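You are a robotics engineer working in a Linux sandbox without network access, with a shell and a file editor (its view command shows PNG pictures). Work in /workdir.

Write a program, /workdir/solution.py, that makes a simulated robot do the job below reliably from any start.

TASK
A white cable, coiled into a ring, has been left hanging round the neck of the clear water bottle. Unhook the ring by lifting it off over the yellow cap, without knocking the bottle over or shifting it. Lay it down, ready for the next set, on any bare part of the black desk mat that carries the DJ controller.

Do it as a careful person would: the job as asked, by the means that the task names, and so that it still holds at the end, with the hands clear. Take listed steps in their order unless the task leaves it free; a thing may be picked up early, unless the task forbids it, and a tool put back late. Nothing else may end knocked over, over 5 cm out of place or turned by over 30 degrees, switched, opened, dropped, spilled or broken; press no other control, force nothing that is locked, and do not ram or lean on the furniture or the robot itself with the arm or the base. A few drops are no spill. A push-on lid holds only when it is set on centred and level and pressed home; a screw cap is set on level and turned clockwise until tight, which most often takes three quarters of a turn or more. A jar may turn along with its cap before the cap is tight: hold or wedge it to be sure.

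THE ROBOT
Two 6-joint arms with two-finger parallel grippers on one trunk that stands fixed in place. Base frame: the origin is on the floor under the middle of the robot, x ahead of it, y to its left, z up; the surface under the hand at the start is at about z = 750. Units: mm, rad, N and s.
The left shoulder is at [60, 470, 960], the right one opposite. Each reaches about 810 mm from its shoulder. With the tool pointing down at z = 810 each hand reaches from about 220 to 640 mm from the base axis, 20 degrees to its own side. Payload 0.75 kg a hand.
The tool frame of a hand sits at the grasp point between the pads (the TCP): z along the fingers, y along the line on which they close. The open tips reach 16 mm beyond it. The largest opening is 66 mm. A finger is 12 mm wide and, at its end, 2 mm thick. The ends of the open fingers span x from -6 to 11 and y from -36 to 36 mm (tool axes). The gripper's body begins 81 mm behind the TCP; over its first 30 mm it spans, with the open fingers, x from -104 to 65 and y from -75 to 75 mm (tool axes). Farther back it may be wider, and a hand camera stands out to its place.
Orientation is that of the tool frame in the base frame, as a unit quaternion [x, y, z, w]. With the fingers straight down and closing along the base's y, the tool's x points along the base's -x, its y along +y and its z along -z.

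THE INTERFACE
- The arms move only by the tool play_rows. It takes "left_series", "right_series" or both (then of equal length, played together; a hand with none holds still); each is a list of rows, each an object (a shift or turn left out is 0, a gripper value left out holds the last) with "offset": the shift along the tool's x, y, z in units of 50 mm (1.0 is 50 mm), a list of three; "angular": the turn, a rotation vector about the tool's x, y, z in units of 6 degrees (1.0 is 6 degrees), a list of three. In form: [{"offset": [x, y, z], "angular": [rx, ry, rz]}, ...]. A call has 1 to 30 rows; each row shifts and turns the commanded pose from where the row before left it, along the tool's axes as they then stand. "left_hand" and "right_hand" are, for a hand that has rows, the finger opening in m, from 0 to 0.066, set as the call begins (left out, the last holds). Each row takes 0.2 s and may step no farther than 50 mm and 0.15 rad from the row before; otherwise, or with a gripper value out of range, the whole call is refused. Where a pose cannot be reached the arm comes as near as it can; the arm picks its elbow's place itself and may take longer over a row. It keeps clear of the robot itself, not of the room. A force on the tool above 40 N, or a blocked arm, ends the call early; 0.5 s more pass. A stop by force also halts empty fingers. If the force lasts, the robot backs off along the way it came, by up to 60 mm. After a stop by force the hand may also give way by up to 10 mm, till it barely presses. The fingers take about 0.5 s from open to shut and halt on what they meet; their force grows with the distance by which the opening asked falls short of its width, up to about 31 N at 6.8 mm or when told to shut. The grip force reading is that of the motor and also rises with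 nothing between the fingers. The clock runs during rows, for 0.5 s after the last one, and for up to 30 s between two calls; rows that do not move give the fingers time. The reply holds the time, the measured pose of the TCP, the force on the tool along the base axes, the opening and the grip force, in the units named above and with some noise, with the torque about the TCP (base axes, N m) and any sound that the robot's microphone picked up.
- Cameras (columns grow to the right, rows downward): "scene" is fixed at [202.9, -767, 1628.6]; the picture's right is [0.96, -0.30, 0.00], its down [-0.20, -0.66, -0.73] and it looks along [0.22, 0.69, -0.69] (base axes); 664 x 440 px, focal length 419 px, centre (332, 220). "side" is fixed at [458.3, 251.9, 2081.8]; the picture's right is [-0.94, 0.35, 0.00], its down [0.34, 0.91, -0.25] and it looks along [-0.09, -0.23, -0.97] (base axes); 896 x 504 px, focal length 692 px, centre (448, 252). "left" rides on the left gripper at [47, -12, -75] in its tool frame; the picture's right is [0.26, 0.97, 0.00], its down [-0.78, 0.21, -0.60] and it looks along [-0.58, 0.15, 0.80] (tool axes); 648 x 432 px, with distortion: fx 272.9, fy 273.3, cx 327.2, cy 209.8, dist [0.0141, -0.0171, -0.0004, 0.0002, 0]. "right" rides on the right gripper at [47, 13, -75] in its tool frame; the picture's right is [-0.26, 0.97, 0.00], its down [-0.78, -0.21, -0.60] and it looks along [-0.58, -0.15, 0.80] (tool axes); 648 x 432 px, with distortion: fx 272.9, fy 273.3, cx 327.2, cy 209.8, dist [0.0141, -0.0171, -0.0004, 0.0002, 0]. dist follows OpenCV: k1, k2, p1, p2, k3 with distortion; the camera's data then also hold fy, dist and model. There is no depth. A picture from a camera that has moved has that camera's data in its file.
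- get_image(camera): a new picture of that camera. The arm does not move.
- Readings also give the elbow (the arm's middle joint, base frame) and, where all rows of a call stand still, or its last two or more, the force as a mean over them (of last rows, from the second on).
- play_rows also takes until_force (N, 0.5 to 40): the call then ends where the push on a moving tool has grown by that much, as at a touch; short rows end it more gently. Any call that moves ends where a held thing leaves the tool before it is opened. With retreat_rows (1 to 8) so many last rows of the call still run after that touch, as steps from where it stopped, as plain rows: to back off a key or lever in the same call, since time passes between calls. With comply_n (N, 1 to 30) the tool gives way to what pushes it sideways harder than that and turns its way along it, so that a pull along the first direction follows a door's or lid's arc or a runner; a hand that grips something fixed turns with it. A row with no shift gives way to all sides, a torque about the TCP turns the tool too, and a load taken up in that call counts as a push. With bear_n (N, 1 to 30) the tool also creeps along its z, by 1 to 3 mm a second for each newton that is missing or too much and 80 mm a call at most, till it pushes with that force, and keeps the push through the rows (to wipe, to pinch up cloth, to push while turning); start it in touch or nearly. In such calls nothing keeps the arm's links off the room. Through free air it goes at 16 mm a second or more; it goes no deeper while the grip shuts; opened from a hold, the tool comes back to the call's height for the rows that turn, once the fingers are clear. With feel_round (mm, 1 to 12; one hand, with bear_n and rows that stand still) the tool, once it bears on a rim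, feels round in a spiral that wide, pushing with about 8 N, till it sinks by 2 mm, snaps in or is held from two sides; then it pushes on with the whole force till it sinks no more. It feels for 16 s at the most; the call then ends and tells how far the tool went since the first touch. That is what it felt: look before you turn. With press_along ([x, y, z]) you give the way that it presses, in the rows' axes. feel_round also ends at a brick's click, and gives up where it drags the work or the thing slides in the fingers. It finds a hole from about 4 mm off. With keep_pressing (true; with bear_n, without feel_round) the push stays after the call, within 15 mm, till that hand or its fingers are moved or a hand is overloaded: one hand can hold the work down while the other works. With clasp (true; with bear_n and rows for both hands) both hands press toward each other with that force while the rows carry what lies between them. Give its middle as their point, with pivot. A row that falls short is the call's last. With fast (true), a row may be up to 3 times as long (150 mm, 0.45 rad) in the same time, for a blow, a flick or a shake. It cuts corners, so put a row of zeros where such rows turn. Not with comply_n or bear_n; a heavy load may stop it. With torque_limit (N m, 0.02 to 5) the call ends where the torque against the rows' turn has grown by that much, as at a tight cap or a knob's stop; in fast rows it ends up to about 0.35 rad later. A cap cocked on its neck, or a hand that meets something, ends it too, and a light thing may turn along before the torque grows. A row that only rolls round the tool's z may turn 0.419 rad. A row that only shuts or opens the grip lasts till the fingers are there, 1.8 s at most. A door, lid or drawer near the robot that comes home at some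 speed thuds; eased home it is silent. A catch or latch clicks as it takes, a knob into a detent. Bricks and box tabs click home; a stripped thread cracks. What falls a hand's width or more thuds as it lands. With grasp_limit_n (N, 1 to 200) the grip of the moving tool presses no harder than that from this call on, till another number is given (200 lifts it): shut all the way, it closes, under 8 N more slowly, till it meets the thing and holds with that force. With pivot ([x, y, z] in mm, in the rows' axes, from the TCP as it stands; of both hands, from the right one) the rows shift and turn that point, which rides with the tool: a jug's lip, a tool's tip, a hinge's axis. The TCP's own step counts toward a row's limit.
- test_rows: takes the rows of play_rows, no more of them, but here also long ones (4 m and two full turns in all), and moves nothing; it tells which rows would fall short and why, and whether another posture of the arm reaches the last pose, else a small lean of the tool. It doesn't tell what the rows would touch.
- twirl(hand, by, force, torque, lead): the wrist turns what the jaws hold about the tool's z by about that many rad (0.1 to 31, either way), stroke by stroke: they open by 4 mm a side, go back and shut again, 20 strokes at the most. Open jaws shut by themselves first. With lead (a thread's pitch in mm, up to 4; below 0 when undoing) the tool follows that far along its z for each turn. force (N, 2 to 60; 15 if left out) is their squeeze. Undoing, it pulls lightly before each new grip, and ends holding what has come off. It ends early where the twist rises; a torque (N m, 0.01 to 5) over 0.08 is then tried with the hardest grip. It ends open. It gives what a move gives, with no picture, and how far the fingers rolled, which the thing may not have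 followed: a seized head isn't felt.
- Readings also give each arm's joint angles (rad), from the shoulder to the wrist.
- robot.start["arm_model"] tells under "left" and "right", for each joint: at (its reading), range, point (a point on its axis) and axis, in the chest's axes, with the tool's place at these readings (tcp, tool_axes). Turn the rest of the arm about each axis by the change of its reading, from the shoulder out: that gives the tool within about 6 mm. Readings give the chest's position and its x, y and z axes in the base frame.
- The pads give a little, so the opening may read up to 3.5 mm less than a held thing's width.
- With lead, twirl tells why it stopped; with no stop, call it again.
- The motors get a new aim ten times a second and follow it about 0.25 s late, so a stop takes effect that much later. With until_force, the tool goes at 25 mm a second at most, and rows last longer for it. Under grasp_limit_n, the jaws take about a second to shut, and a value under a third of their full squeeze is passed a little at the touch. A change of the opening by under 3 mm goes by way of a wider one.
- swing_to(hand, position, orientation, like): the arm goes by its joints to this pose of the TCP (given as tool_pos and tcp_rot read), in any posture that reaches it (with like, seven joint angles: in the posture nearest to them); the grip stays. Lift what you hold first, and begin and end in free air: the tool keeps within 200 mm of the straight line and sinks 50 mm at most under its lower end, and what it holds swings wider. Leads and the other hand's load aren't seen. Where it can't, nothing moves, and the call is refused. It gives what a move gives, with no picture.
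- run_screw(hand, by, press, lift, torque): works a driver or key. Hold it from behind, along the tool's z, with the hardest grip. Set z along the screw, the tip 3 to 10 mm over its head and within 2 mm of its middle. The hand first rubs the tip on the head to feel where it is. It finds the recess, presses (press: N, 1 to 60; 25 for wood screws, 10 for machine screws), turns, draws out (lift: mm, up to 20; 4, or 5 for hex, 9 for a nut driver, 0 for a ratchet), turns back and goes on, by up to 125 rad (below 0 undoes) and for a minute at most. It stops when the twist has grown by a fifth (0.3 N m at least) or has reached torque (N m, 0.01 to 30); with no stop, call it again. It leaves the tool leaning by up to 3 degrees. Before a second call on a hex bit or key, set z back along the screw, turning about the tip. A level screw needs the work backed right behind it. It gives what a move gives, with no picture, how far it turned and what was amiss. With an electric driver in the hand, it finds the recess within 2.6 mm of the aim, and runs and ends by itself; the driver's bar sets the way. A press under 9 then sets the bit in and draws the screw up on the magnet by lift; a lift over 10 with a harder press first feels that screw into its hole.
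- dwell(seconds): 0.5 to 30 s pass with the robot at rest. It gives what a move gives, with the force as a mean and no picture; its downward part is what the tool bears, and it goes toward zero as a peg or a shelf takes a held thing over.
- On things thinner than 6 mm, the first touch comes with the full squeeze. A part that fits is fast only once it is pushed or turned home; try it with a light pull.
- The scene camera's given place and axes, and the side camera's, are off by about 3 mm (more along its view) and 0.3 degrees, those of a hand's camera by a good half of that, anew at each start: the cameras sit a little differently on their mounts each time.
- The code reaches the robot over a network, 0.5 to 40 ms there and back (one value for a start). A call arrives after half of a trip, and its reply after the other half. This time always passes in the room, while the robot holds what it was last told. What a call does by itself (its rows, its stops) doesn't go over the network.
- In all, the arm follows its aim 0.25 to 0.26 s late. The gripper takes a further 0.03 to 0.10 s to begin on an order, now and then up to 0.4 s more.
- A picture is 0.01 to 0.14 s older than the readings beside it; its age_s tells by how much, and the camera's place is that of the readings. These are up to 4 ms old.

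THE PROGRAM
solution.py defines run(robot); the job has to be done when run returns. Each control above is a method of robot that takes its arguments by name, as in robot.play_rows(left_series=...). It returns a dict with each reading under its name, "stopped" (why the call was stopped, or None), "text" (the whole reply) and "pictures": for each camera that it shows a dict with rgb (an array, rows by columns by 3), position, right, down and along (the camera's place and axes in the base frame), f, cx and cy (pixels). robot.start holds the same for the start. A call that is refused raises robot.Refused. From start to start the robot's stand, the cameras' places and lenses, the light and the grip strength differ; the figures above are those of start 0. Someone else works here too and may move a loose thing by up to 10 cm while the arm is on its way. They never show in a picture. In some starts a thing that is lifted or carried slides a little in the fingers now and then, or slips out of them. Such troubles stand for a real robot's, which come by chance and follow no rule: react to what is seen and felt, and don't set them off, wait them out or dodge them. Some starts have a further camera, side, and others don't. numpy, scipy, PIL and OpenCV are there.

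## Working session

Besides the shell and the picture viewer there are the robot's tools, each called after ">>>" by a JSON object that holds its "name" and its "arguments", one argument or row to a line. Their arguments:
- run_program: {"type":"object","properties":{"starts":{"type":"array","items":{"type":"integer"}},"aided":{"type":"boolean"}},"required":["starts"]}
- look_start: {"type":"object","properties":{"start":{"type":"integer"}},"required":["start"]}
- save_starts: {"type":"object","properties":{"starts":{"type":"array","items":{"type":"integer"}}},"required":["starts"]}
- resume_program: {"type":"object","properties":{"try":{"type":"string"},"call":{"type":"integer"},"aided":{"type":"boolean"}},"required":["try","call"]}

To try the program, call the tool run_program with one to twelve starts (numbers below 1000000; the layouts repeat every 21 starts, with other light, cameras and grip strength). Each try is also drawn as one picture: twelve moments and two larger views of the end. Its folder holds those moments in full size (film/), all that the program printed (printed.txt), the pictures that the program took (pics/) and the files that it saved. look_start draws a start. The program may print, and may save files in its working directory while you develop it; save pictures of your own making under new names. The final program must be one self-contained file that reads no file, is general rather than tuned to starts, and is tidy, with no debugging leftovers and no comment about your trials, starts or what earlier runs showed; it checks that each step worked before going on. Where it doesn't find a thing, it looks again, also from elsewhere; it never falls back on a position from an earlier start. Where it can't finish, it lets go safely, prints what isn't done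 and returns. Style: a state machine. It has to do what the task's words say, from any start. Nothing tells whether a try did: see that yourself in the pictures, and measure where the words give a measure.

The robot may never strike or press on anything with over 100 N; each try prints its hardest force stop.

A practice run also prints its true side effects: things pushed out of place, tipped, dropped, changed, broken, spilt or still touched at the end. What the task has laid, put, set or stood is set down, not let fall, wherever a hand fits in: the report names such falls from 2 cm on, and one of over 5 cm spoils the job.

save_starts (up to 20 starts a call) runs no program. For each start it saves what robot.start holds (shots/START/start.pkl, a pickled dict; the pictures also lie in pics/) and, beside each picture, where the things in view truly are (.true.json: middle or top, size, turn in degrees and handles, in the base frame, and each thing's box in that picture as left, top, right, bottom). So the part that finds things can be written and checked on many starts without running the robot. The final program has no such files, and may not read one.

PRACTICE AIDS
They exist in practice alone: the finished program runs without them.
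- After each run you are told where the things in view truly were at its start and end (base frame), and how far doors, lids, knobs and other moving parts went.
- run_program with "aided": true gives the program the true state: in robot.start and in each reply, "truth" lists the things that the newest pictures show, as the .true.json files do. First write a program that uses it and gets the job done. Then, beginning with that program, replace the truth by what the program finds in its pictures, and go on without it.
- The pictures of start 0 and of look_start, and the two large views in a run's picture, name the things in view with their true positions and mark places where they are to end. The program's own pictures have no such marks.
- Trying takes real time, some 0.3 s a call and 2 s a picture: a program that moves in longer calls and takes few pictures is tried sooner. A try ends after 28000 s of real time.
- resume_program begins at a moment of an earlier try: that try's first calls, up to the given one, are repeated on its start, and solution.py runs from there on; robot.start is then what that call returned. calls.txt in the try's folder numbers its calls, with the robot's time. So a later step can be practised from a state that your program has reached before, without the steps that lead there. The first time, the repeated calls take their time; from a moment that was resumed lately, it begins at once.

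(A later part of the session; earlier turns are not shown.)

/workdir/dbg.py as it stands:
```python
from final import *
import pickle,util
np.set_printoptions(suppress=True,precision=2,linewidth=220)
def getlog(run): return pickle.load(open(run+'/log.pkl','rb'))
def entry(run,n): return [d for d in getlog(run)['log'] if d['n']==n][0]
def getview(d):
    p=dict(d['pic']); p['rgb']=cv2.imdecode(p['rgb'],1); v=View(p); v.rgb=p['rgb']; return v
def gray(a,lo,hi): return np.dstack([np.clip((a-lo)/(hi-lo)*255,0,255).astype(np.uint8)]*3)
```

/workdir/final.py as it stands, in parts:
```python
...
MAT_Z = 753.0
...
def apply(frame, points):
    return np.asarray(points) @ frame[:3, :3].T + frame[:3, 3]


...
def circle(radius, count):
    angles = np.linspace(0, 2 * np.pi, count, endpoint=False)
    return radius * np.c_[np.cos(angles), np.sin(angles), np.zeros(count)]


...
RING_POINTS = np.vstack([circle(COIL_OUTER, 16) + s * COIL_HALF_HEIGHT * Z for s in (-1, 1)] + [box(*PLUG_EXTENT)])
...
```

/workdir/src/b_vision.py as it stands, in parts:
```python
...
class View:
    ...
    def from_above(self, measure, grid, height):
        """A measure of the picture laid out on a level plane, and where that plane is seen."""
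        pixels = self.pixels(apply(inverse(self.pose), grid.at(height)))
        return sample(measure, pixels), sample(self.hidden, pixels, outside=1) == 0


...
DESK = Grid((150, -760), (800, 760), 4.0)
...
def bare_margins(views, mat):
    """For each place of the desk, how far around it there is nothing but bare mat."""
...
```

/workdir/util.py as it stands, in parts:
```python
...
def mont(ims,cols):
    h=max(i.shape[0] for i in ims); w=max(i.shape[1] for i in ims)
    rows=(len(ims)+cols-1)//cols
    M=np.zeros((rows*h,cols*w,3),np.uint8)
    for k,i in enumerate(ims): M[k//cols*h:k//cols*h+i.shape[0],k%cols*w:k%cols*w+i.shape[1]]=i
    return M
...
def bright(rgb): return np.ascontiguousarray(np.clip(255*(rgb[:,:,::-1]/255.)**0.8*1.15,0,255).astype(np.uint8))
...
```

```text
truly, at the start (base frame, mm): coiled cable middle [393.0, 100.0, 906.0], turned 1.0 degrees; desk mat middle [364.0, -287.0, 751.0], turned -90.0 degrees; tape stop key middle [505.0, 682.0, 793.0], slid to -0.0 (shut 0.0, open 2.0); left treble knob middle [350.0, -267.0, 794.0], turned to -0.0 degrees (shut -140.0, open 140.0); tape rewind key middle [505.0, 714.0, 793.0], slid to -0.0 (shut 0.0, open 2.0); left bass knob middle [328.0, -266.0, 794.0], turned to -0.0 degrees (shut -140.0, open 140.0); left gain knob middle [373.0, -267.0, 794.0], turned to 40.0 degrees (shut -140.0, open 140.0); left jog wheel middle [329.0, -202.0, 793.0], turned to -0.0 degrees (shut 0.0, open 360.0); left filter knob middle [305.0, -266.0, 794.0], turned to -0.0 degrees (shut -140.0, open 140.0); browse knob middle [368.0, -293.0, 794.0], turned to -0.0 degrees (shut 0.0, open 360.0); headphone level knob middle [326.0, -292.0, 793.0], turned to -0.0 degrees (shut -140.0, open 140.0); left channel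 fader middle [285.0, -267.0, 792.0], slid to 36.0 (shut 0.0, open 36.0); left load key middle [347.0, -286.0, 787.0], slid to -0.0 (shut 0.0, open 2.0); tape play key middle [505.0, 746.0, 793.0], slid to -0.0 (shut 0.0, open 2.0); right treble knob middle [350.0, -319.0, 794.0], turned to -0.0 degrees (shut -140.0, open 140.0); right bass knob middle [327.0, -318.0, 794.0], turned to -0.0 degrees (shut -140.0, open 140.0)
truly, at the end (base frame, mm): coiled cable middle [293.0, -65.0, 760.0], turned 151.0 degrees; desk mat middle [365.0, -287.0, 751.0], turned -90.0 degrees; lid middle [370.0, 100.0, 960.0], turned -90.0 degrees; water bottle middle [370.0, 100.0, 856.0], turned -90.0 degrees; slim mixer right fader middle [263.0, -536.0, 792.0], slid to 4.1 (shut 0.0, open 42.0); slim mixer crossfader middle [239.0, -524.0, 792.0], slid to 36.0 (shut 0.0, open 36.0); fifth sample pad middle [245.0, -629.0, 774.0], slid to -0.0 (shut 0.0, open 2.0); fourth bank key middle [255.0, -600.0, 773.0], slid to -0.0 (shut 0.0, open 2.0); sixth sample pad middle [225.0, -655.0, 774.0], slid to -0.0 (shut 0.0, open 2.0); third bank key middle [269.0, -610.0, 773.0], slid to -0.0 (shut 0.0, open 2.0); speaker volume down key middle [327.0, -738.0, 817.0], slid to -0.0 (shut 0.0, open 2.0); first sample pad middle [269.0, -647.0, 774.0], slid to -0.0 (shut 0.0, open 2.0); second bank key middle [282.0, -620.0, 774.0], slid to -0.0 (shut 0.0, open 2.0); second sample pad middle [249.0, -673.0, 774.0], slid to -0.0 (shut 0.0, open 2.0); first bank key middle [295.0, -630.0, 774.0], slid to -0.0 (shut 0.0, open 2.0); seventh sample pad middle [205.0, -680.0, 774.0], slid to -0.0 (shut 0.0, open 2.0)
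truly, parts that move: tape stop key slides from 0 (shut) to 2 (open) mm: -0 at the start, -0 to -0 on the way, -0 at the end; left treble knob turns from -140 (shut) to 140 (open) degrees: -0 at the start, -0 to -0 on the way, -0 at the end; tape rewind key slides from 0 (shut) to 2 (open) mm: -0 at the start, -0 to -0 on the way, -0 at the end; left bass knob turns from -140 (shut) to 140 (open) degrees: -0 at the start, -0 to -0 on the way, -0 at the end; left gain knob turns from -140 (shut) to 140 (open) degrees: 40 at the start, 40 to 40 on the way, 40 at the end; left jog wheel turns from 0 (shut) to 360 (open) degrees: -0 at the start, -0 to -0 on the way, 0 at the end; left filter knob turns from -140 (shut) to 140 (open) degrees: -0 at the start, -0 to -0 on the way, 0 at the end; browse knob turns from 0 (shut) to 360 (open) degrees: -0 at the start, -0 to -0 on the way, -0 at the end
The ring lies on the mat.

start 122: the program ran to its end; ended at 71 s after 60 calls; force stops 0; side effects: none; picture: runs/008_start122/film.png
truly, at the start (base frame, mm): coiled cable middle [393.0, 150.0, 906.0], turned 1.0 degrees; desk mat middle [364.0, -237.0, 751.0], turned -90.0 degrees; lid middle [370.0, 150.0, 960.0], turned -90.0 degrees; water bottle middle [370.0, 150.0, 856.0], turned -90.0 degrees; browse knob middle [368.0, -243.0, 794.0], turned to -0.0 degrees (shut 0.0, open 360.0); left gain knob middle [373.0, -217.0, 794.0], turned to 40.0 degrees (shut -140.0, open 140.0); right gain knob middle [372.0, -269.0, 794.0], turned to 40.0 degrees (shut -140.0, open 140.0); left treble knob middle [350.0, -217.0, 794.0], turned to -0.0 degrees (shut -140.0, open 140.0); right treble knob middle [350.0, -269.0, 794.0], turned to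 -0.0 degrees (shut -140.0, open 140.0); left bass knob middle [328.0, -216.0, 794.0], turned to -0.0 degrees (shut -140.0, open 140.0); headphone level knob middle [326.0, -242.0, 793.0], turned to -0.0 degrees (shut -140.0, open 140.0); right bass knob middle [327.0, -268.0, 794.0], turned to -0.0 degrees (shut -140.0, open 140.0); left load key middle [347.0, -236.0, 787.0], slid to -0.0 (shut 0.0, open 2.0); right load key middle [347.0, -250.0, 787.0], slid to -0.0 (shut 0.0, open 2.0); left filter knob middle [305.0, -216.0, 794.0], turned to -0.0 degrees (shut -140.0, open 140.0); right filter knob middle [305.0, -268.0, 794.0], turned to -0.0 degrees (shut -140.0, open 140.0)
truly, at the end (base frame, mm): coiled cable middle [297.0, -28.0, 760.0], turned 1.0 degrees; desk mat middle [364.0, -237.0, 751.0], turned -90.0 degrees; lid middle [370.0, 150.0, 960.0], turned -90.0 degrees; water bottle middle [370.0, 150.0, 856.0], turned -90.0 degrees; speaker volume up key middle [317.0, -701.0, 817.0], slid to -0.0 (shut 0.0, open 2.0); speaker volume down key middle [327.0, -688.0, 817.0], slid to -0.0 (shut 0.0, open 2.0); speaker pairing key middle [308.0, -713.0, 817.0], slid to -0.0 (shut 0.0, open 2.0); speaker power key middle [299.0, -726.0, 817.0], slid to -0.0 (shut 0.0, open 2.0); sixth sample pad middle [225.0, -605.0, 774.0], slid to -0.0 (shut 0.0, open 2.0); seventh sample pad middle [205.0, -630.0, 774.0], slid to -0.0 (shut 0.0, open 2.0); second sample pad middle [249.0, -623.0, 774.0], slid to -0.0 (shut 0.0, open 2.0); third sample pad middle [229.0, -649.0, 774.0], slid to -0.0 (shut 0.0, open 2.0); fifth sample pad middle [245.0, -579.0, 774.0], slid to -0.0 (shut 0.0, open 2.0); eighth sample pad middle [185.0, -656.0, 774.0], slid to -0.0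 (shut 0.0, open 2.0); first sample pad middle [269.0, -597.0, 774.0], slid to -0.0 (shut 0.0, open 2.0); fourth sample pad middle [209.0, -675.0, 774.0], slid to -0.0 (shut 0.0, open 2.0)
truly, parts that move: browse knob turns from 0 (shut) to 360 (open) degrees: -0 at the start, -0 to -0 on the way, -0 at the end; left gain knob turns from -140 (shut) to 140 (open) degrees: 40 at the start, 40 to 40 on the way, 40 at the end; right gain knob turns from -140 (shut) to 140 (open) degrees: 40 at the start, 40 to 40 on the way, 40 at the end; left treble knob turns from -140 (shut) to 140 (open) degrees: -0 at the start, -0 to -0 on the way, 0 at the end; right treble knob turns from -140 (shut) to 140 (open) degrees: -0 at the start, -0 to -0 on the way, -0 at the end; left bass knob turns from -140 (shut) to 140 (open) degrees: -0 at the start, -0 to -0 on the way, 0 at the end; headphone level knob turns from -140 (shut) to 140 (open) degrees: -0 at the start, -0 to -0 on the way, -0 at the end; right bass knob turns from -140 (shut) to 140 (open) degrees: -0 at the start, -0 to -0 on the way, -0 at the end
The ring lies on the mat.

start 123: the program ran to its end; ended at 68 s after 56 calls; force stops 0; side effects: none; picture: runs/008_start123/film.png
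truly, at the start (base frame, mm): coiled cable middle [443.0, 200.0, 906.0], turned 1.0 degrees; desk mat middle [414.0, -187.0, 751.0], turned -90.0 degrees; lid middle [420.0, 200.0, 960.0], turned -90.0 degrees; water bottle middle [420.0, 200.0, 856.0], turned -90.0 degrees; left filter knob middle [355.0, -166.0, 794.0], turned to -0.0 degrees (shut -140.0, open 140.0); left channel fader middle [335.0, -167.0, 792.0], slid to 36.0 (shut 0.0, open 36.0); main level knob middle [333.0, -192.0, 793.0], turned to 50.0 degrees (shut -140.0, open 140.0); crossfader middle [281.0, -171.0, 792.0], slid to 0.8 (shut 0.0, open 42.0); left deck fourth pad middle [318.0, -138.0, 787.0], slid to -0.0 (shut 0.0, open 2.0); left bass knob middle [378.0, -166.0, 794.0], turned to -0.0 degrees (shut -140.0, open 140.0); left deck third pad middle [318.0, -119.0, 787.0], slid to -0.0 (shut 0.0, open 2.0); left beat key middle [284.0, -134.0, 787.0], slid to -0.0 (shut 0.0, open 2.0); headphone level knob middle [376.0, -192.0, 793.0], turned to -0.0 degrees (shut -140.0, open 140.0); left listen key middle [355.0, -183.0, 787.0], slid to -0.0 (shut 0.0, open 2.0); right channel fader middle [335.0, -216.0, 792.0], slid to 36.0 (shut 0.0, open 36.0); left deck second pad middle [318.0, -99.0, 787.0], slid to -0.0 (shut 0.0, open 2.0)
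truly, at the end (base frame, mm): coiled cable middle [367.0, 23.0, 760.0], turned 0.0 degrees; desk mat middle [415.0, -187.0, 751.0], turned -90.0 degrees; lid middle [420.0, 200.0, 960.0], turned -90.0 degrees; water bottle middle [420.0, 200.0, 856.0], turned -90.0 degrees; speaker power key middle [349.0, -676.0, 817.0], slid to -0.0 (shut 0.0, open 2.0); speaker pairing key middle [358.0, -663.0, 817.0], slid to -0.0 (shut 0.0, open 2.0); speaker volume up key middle [368.0, -651.0, 817.0], slid to -0.0 (shut 0.0, open 2.0); speaker volume down key middle [377.0, -638.0, 817.0], slid to -0.0 (shut 0.0, open 2.0); eighth sample pad middle [235.0, -606.0, 774.0], slid to -0.0 (shut 0.0, open 2.0); pad controller shift key middle [210.0, -624.0, 773.0], slid to -0.0 (shut 0.0, open 2.0); pad controller tap key middle [224.0, -634.0, 773.0], slid to -0.0 (shut 0.0, open 2.0); pad controller mute key middle [237.0, -644.0, 773.0], slid to -0.0 (shut 0.0, open 2.0); fourth sample pad middle [260.0, -625.0, 774.0], slid to -0.0 (shut 0.0, open 2.0); loop length knob middle [269.0, -669.0, 779.0], turned to 0.0 degrees (shut -140.0, open 140.0); pad controller stop key middle [250.0, -654.0, 773.0], slid to -0.0 (shut 0.0, open 2.0); seventh sample pad middle [255.0, -580.0, 774.0], slid to -0.0 (shut 0.0, open 2.0)
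truly, parts that move: left filter knob turns from -140 (shut) to 140 (open) degrees: -0 at the start, -0 to -0 on the way, -0 at the end; left channel fader slides from 0 (shut) to 36 (open) mm: 36 at the start, 36 to 36 on the way, 36 at the end; main level knob turns from -140 (shut) to 140 (open) degrees: 50 at the start, 50 to 50 on the way, 50 at the end; crossfader slides from 0 (shut) to 42 (open) mm: 0.8 at the start, 0.8 to 0.8 on the way, 0.8 at the end; left deck fourth pad slides from 0 (shut) to 2 (open) mm: -0 at the start, -0 to -0 on the way, -0 at the end; left bass knob turns from -140 (shut) to 140 (open) degrees: -0 at the start, -0 to -0 on the way, -0 at the end; left deck third pad slides from 0 (shut) to 2 (open) mm: -0 at the start, -0 to -0 on the way, -0 at the end; left beat key slides from 0 (shut) to 2 (open) mm: -0 at the start, -0 to -0 on the way, -0 at the end
The ring lies on the mat.
```

```bash
cd /workdir; python summ.py 'runs/008*'; for r in 008_start116 008_start118; do echo $r; grep -E "go |==" runs/$r/trace.txt | cut -c1-170 | tail -13; done; grep -E "see" runs/008_start116/trace.txt | tail -3 | cut -c1-200
```

```text
008_start112 two [0.62 0.56] m0.38 r0.35 c0.39 F 28 w [32.1 33.4] inhand [-59 -2 -10 2 -7 -3] d [2 2 2 2 3 4] lid [0 0 0] err [4 5 -1 -0 3 1]  
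008_start113 two [0.66 0.56] m0.43 r0.40 c0.33 F 24 w [34.1 34.2] inhand [-58 -2 -6 2 -7 -0] d [1 1 2 1 3 3] lid [0 0 0] err [2 3 -3 3 0 -1]  
008_start114 two [0.68 0.58] m0.37 r0.36 c0.35 F 26 w [34.0 34.0] inhand [-59 -0 -6 1 -7 -1] d [2 1 2 1 2 2] lid [0 0 0] err [0 -3 -0 -6 3 0]  
008_start115 two [0.67 0.56] m0.42 r0.40 c0.39 F 32 w [33.9 33.9] inhand [-56 0 -9 0 -7 -0] d [1 1 1 1 2 1] lid [0 0 0] err [3 0 0 -1 2 4]  
008_start116 two [0.63 0.56] m0.48 r0.40 c0.36 F 25 w [0.0 0.0] inhand [0 0 0 0 0 0] d [0 0 0 0 0 0] lid [0 0 0] err []  survey find_b find_r approa recove give_u
008_start117 two [0.68 0.58] m0.41 r0.39 c0.35 F 28 w [33.9 33.9] inhand [-57 -0 -7 1 -7 -0] d [1 1 1 1 3 2] lid [0 0 0] err [-2 1 -2 4 -0 -0]  
008_start118 two [0.65 0.57] m0.51 r0.40 c0.36 F 28 w [0.0 0.0] inhand [0 0 0 0 0 0] d [0 0 0 0 0 0] lid [0 0 0] err []  survey find_b find_r approa recove give_u
008_start119 two [0.65 0.58] m0.36 r0.34 c0.34 F 25 w [33.1 33.1] inhand [-57 -0 -10 1 -7 -0] d [2 1 1 1 2 1] lid [0 0 0] err [4 -1 -4 1 -1 -2]  
008_start120 two [0.64 0.57] m0.38 r0.35 c0.30 F 27 w [33.8 33.8] inhand [-57 -1 -8 1 -7 -0] d [3 2 6 1 4 3] lid [0 0 0] err [0 -0 -2 1 1 -0]  
008_start121 two [0.63 0.58] m0.40 r0.35 c0.34 F 35 w [33.1 33.5] inhand [-58 -2 -9 2 -7 -1] d [2 1 2 2 4 2] lid [0 0 0] err [4 -1 -5 1 -2 1]  
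008_start122 two [0.63 0.55] m0.41 r0.41 c0.35 F 29 w [33.9 34.0] inhand [-56 0 -7 0 -7 -1] d [2 1 5 2 4 4] lid [0 0 0] err [1 0 -2 1 2 2]  
008_start123 two [0.63 0.56] m0.38 r0.37 c0.33 F 24 w [33.8 34.0] inhand [-58 -1 -7 1 -7 -1] d [2 1 2 1 3 3] lid [0 0 0] err [-0 0 -1 1 2 -4]  
008_start116
  go 7 [ 409.  152. 1031.] miss [ 1.6 -1.7 -2.1] [ 0.2  0.3 -0.4] st 510/509 F 18 w 66.0 sag [0 0 0 0 0 0] fr [ 4 20 13  4  7  6]
== find_ring call 8 t 22.6
== approach call 9 t 22.6
  go 10 [438.6 153.5 947.4] miss [ 1.1  0.4 -3.2] [ 0.2  0.7 -0.2] st 543/541 F 24 w 66.0 sag [0 0 0 0 0 0] fr [ 4 20 13  4  7  6]
  go 13 [435.4 149.7 924.9] miss [-0.2 -1.3 -3.3] [0.1 0.3 0.2] st 545/545 F 25 w 55.9 sag [-1 -5  3 -1 -1 -2] fr [ 4 18 12  5  7  5]
  go 15 [431.8 150.9 899.3] miss [-2.1 -0.4 -3. ] [ 0.1  0.8 -0.2] st 538/538 F 8 w 55.9 sag [-1 -8  3 -5 -3  1] fr [ 4 16 12  3  8  4]
  go 17 [431.7 151.2 898.8] miss [ 2.  -1.2  0.1] [-0.4 -0.3 -0.1] st 539/539 F 5 w 55.9 sag [ 0 -9  5 -5 -3  1] fr [ 3 17 11  3  8  4]
  go 19 [431.3 151.  898.2] miss [-1.4  1.1 -0.9] [ 0.2  0.4 -0.2] st 539/539 F 16 w 55.9 sag [ 0 -9  4 -5 -5  3] fr [ 3 17 10  3  7  5]
  go 21 [431.4 151.2 898.1] miss [-0.1 -0.9  0.7] [0.1 0.  0.2] st 540/540 F 22 w 55.9 sag [  0 -10   7  -5  -5   1] fr [ 3 16  8  3  7  4]
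  go 23 [431.  150.9 898.1] miss [-0.2 -0.8 -1.1] [-0.1  0.1 -0.1] st 539/539 F 23 w 55.9 sag [  0 -11   7  -6  -4   2] fr [ 3 17  8  2  6  4]
  go 25 [430.9 150.8 897.7] miss [-2.2  0.5 -3.2] [ 0.1  0.5 -0.4] st 538/540 F 17 w 55.9 sag [  0 -11   7  -6  -2   2] fr [ 3 17  8  2  7  4]
== recover call 26 t 36.5
== give_up call 26 t 36.5
008_start118
  go 7 [ 405.   94. 1031.] miss [ 0.2 -2.2 -2. ] [-0.3  0.4 -0.4] st 545/545 F 20 w 66.1 sag [0 0 0 0 0 0] fr [ 4 20 13  4  7  6]
== find_ring call 8 t 22.6
== approach call 9 t 22.6
  go 10 [439.5 103.2 947.1] miss [-0.9 -0.6 -3.9] [-0.3  0.9 -0.3] st 574/574 F 27 w 66.1 sag [0 0 0 0 0 0] fr [ 4 20 13  4  7  6]
  go 13 [435.5  99.8 924.9] miss [-1.7 -2.  -3. ] [0.1 0.4 0. ] st 577/577 F 28 w 56.0 sag [-2 -4  2 -2 -1 -2] fr [ 3 18 12  5  6  5]
  go 15 [432.2 101.3 899.3] miss [-2.5  0.5 -5.9] [0.1 0.7 0.1] st 568/570 F 9 w 56.0 sag [-2 -4 -5 -5  2 -2] fr [ 3 18  8  3  5  5]
  go 17 [431.8 101.2 898.3] miss [ 0.6  0.7 -1.3] [ 0.1  0.2 -0. ] st 570/570 F 27 w 56.0 sag [-2 -4 -3 -6  1 -1] fr [ 3 18  7  3  4  5]
  go 19 [431.6 101.  898.3] miss [0.8 0.1 3.2] [ 0.1 -0.1 -0. ] st 572/571 F 11 w 56.0 sag [-2 -5 -3 -6 -5 -1] fr [ 3 18  7  3  3  5]
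  go 21 [431.3 100.9 898.2] miss [ 0.9 -0.3  2.3] [-0.2 -0.1 -0.1] st 571/571 F 24 w 56.0 sag [-2 -5  0 -6 -7 -1] fr [ 3 18  9  3  4  5]
  go 23 [431.2 101.2 898. ] miss [-1.2 -0.8 -2.6] [-0.3  0.2 -0. ] st 570/571 F 28 w 56.0 sag [-2 -5 -5 -9 -2 -1] fr [ 3 18  6  2  3  5]
  go 25 [431.3 101.2 897.8] miss [ 0.5 -1.4  3.6] [-0.2 -0.3 -0.1] st 572/571 F 13 w 56.0 sag [-2 -5  0 -8 -4 -1] fr [ 3 18  5  2  3  5]
== recover call 26 t 35.4
== give_up call 26 t 35.4
  see 22 {'cap': 0.38, 'ring': 0.43, 'mat': 0.51} err [ 2.2  0.9 -0.8] [-2.8  2.4  3.5] cap [372.5 150.3 966. ] ring [376.1 150.  912.4] [ 1.5 17.   4.4] 
  see 24 {'cap': 0.38, 'ring': 0.42, 'mat': 0.51} err [ 2.3  0.9 -0.7] [-2.8  2.4  3.5] cap [372.7 150.3 966. ] ring [376.  150.  912.2] [ 1.4 17.1  4.4] 
  see 26 {'cap': 0.39, 'ring': 0.41, 'mat': 0.51} err [ 2.   0.7 -0.8] [-2.8  2.4  3.5] cap [372.8 150.4 966. ] ring [376.1 150.1 912.1] [ 1.4 17.1  4.4] 
```

```bash
cd /workdir; cat > t_spot.py <<'E'
from dbg import *
import sys
ims=[]
for run in sys.argv[1:]:
    D=getlog(run); vs=[getview(d) for d in D['log'] if d['cam'] in('scene','side')][:2]
    row=[np.dstack([v.from_above(v.rgb[:,:,c].astype(np.float32),DESK,MAT_Z)[0] for c in range(3)]).astype(np.uint8) for v in vs]
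    row=[util.bright(r) for r in row]+[gray(bare_margins([v],D['mat']),0,70) for v in vs]+[gray(D['margins'],0,70)]
    for r in row:
        r=cv2.resize(r[5:125,110:240],None,fx=3,fy=3,interpolation=cv2.INTER_LINEAR)
        if D['spot'] is not None:
            for p in apply(D['mat']@D['spot'],RING_POINTS): 
                u=((p[:2]-DESK.low)/4-(5,110)+0.5)*3; cv2.circle(r,(int(u[1]),int(u[0])),1,(0,0,255),-1)
        ims.append(r[::-1,::-1])
cv2.imwrite('m.png',util.mont(ims,5))
E
python t_spot.py runs/008_start121 runs/008_start115 runs/008_start114; grep -E "go |==" runs/008_start121/trace.txt | cut -c1-130 | tail -18
```

```text
  go 40 [426.1 102.3 976.2] miss [-0.   0.1 -1.6] [ 0.3  0.1 -0.1] st 562/562 F 18 w 33.4 sag [ -3 -29   3  19  -4  -5] fr [ 2 24 
  go 42 [427.4 102.4 991.6] miss [ 0.1 -0.2  0.1] [-0.1 -0.1 -0.2] st 562/563 F 10 w 33.4 sag [ -3 -28   2  19  -2  -3] fr [ 2 24 
  go 44 [ 426.9  101.8 1008. ] miss [-1.9  0.2 -0.6] [ 0.2  0.4 -0. ] st 570/570 F 31 w 33.4 sag [ -3 -29   1  17  -5  -4] fr [ 2 
== carry call 45 t 45.0
  go 47 [260.6 -47.2 836.8] miss [ 2.4  4.6 -7.5] [0.6 0.5 0.5] st 567/594 F 15 w 33.3 sag [ -3 -29   1  17  -5  -4] fr [ 2 23  9 
== lay call 48 t 54.6
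  go 49 [259.1 -45.1 801.2] miss [ 1.7  3.1 -3.7] [0.2 0.2 0.3] st 565/567 F 8 w 33.3 sag [  0 -28  -7  16   1  -3] fr [ 3 24  5  
  go 51 [258.9 -45.2 800.9] miss [-0.2  2.5 -4.1] [0.3 0.2 0.1] st 566/568 F 30 w 33.3 sag [  1 -28 -14  16   5  -3] fr [ 4 24  9 
  go 53 [258.8 -45.1 784.9] miss [ 1.8 -3.1  3.3] [-0.6 -0.2 -0.1] st 568/567 F 4 w 33.1 sag [  1 -29  -7  16   4  -1] fr [ 4 23  
  go 55 [258.8 -45.  785.1] miss [-1.6 -0.9 -1. ] [-0.1  0.2 -0.1] st 566/567 F 34 w 33.1 sag [  1 -29  -7  16   6  -1] fr [ 4 24 
  go 57 [258.8 -44.7 780.2] miss [0.5 0.9 0.3] [ 0.3  0.  -0. ] st 566/566 F 9 w 33.1 sag [  1 -29  -7  16   6  -1] fr [ 4 24  5  
  go 58 [258.8 -44.7 775.2] miss [ 0.3  0.8 -0.6] [ 0.1 -0.1  0.1] st 565/566 F 9 w 33.1 sag [  1 -29  -7  16   6  -1] fr [ 4 24  
  go 59 [258.8 -44.7 770.2] miss [0.7 0.3 4.3] [0.1 0.2 0.4] st 566/566 F 33 w 33.1 sag [  1 -29  -7  16   6  -1] fr [ 4 24  5  4 
  go 60 [258.8 -44.7 765.2] miss [ 0.7 -0.2  8.9] [ 0.  -0.1  0.4] st 566/566 F 23 w 33.3 sag [  1 -29  -7  16   6  -1] fr [ 4 24 
== release call 60 t 63.4
  go 63 [259.5 -44.9 839.1] miss [ 0.2  3.  -2.6] [ 0.6 -0.   0.2] st 570/571 F 9 w 56.2 sag [  1 -28 -14  19   6  -3] fr [ 4 23  
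== verify call 63 t 69.4
  go 66 [ 303.9  103.4 1041.6] miss [-5.8  0.9  6.2] [-0.3 -0.   0.1] st 498/570 F 8 w 56.2 sag [  1 -28 -14  19   6  -3] fr [ 4 2
```

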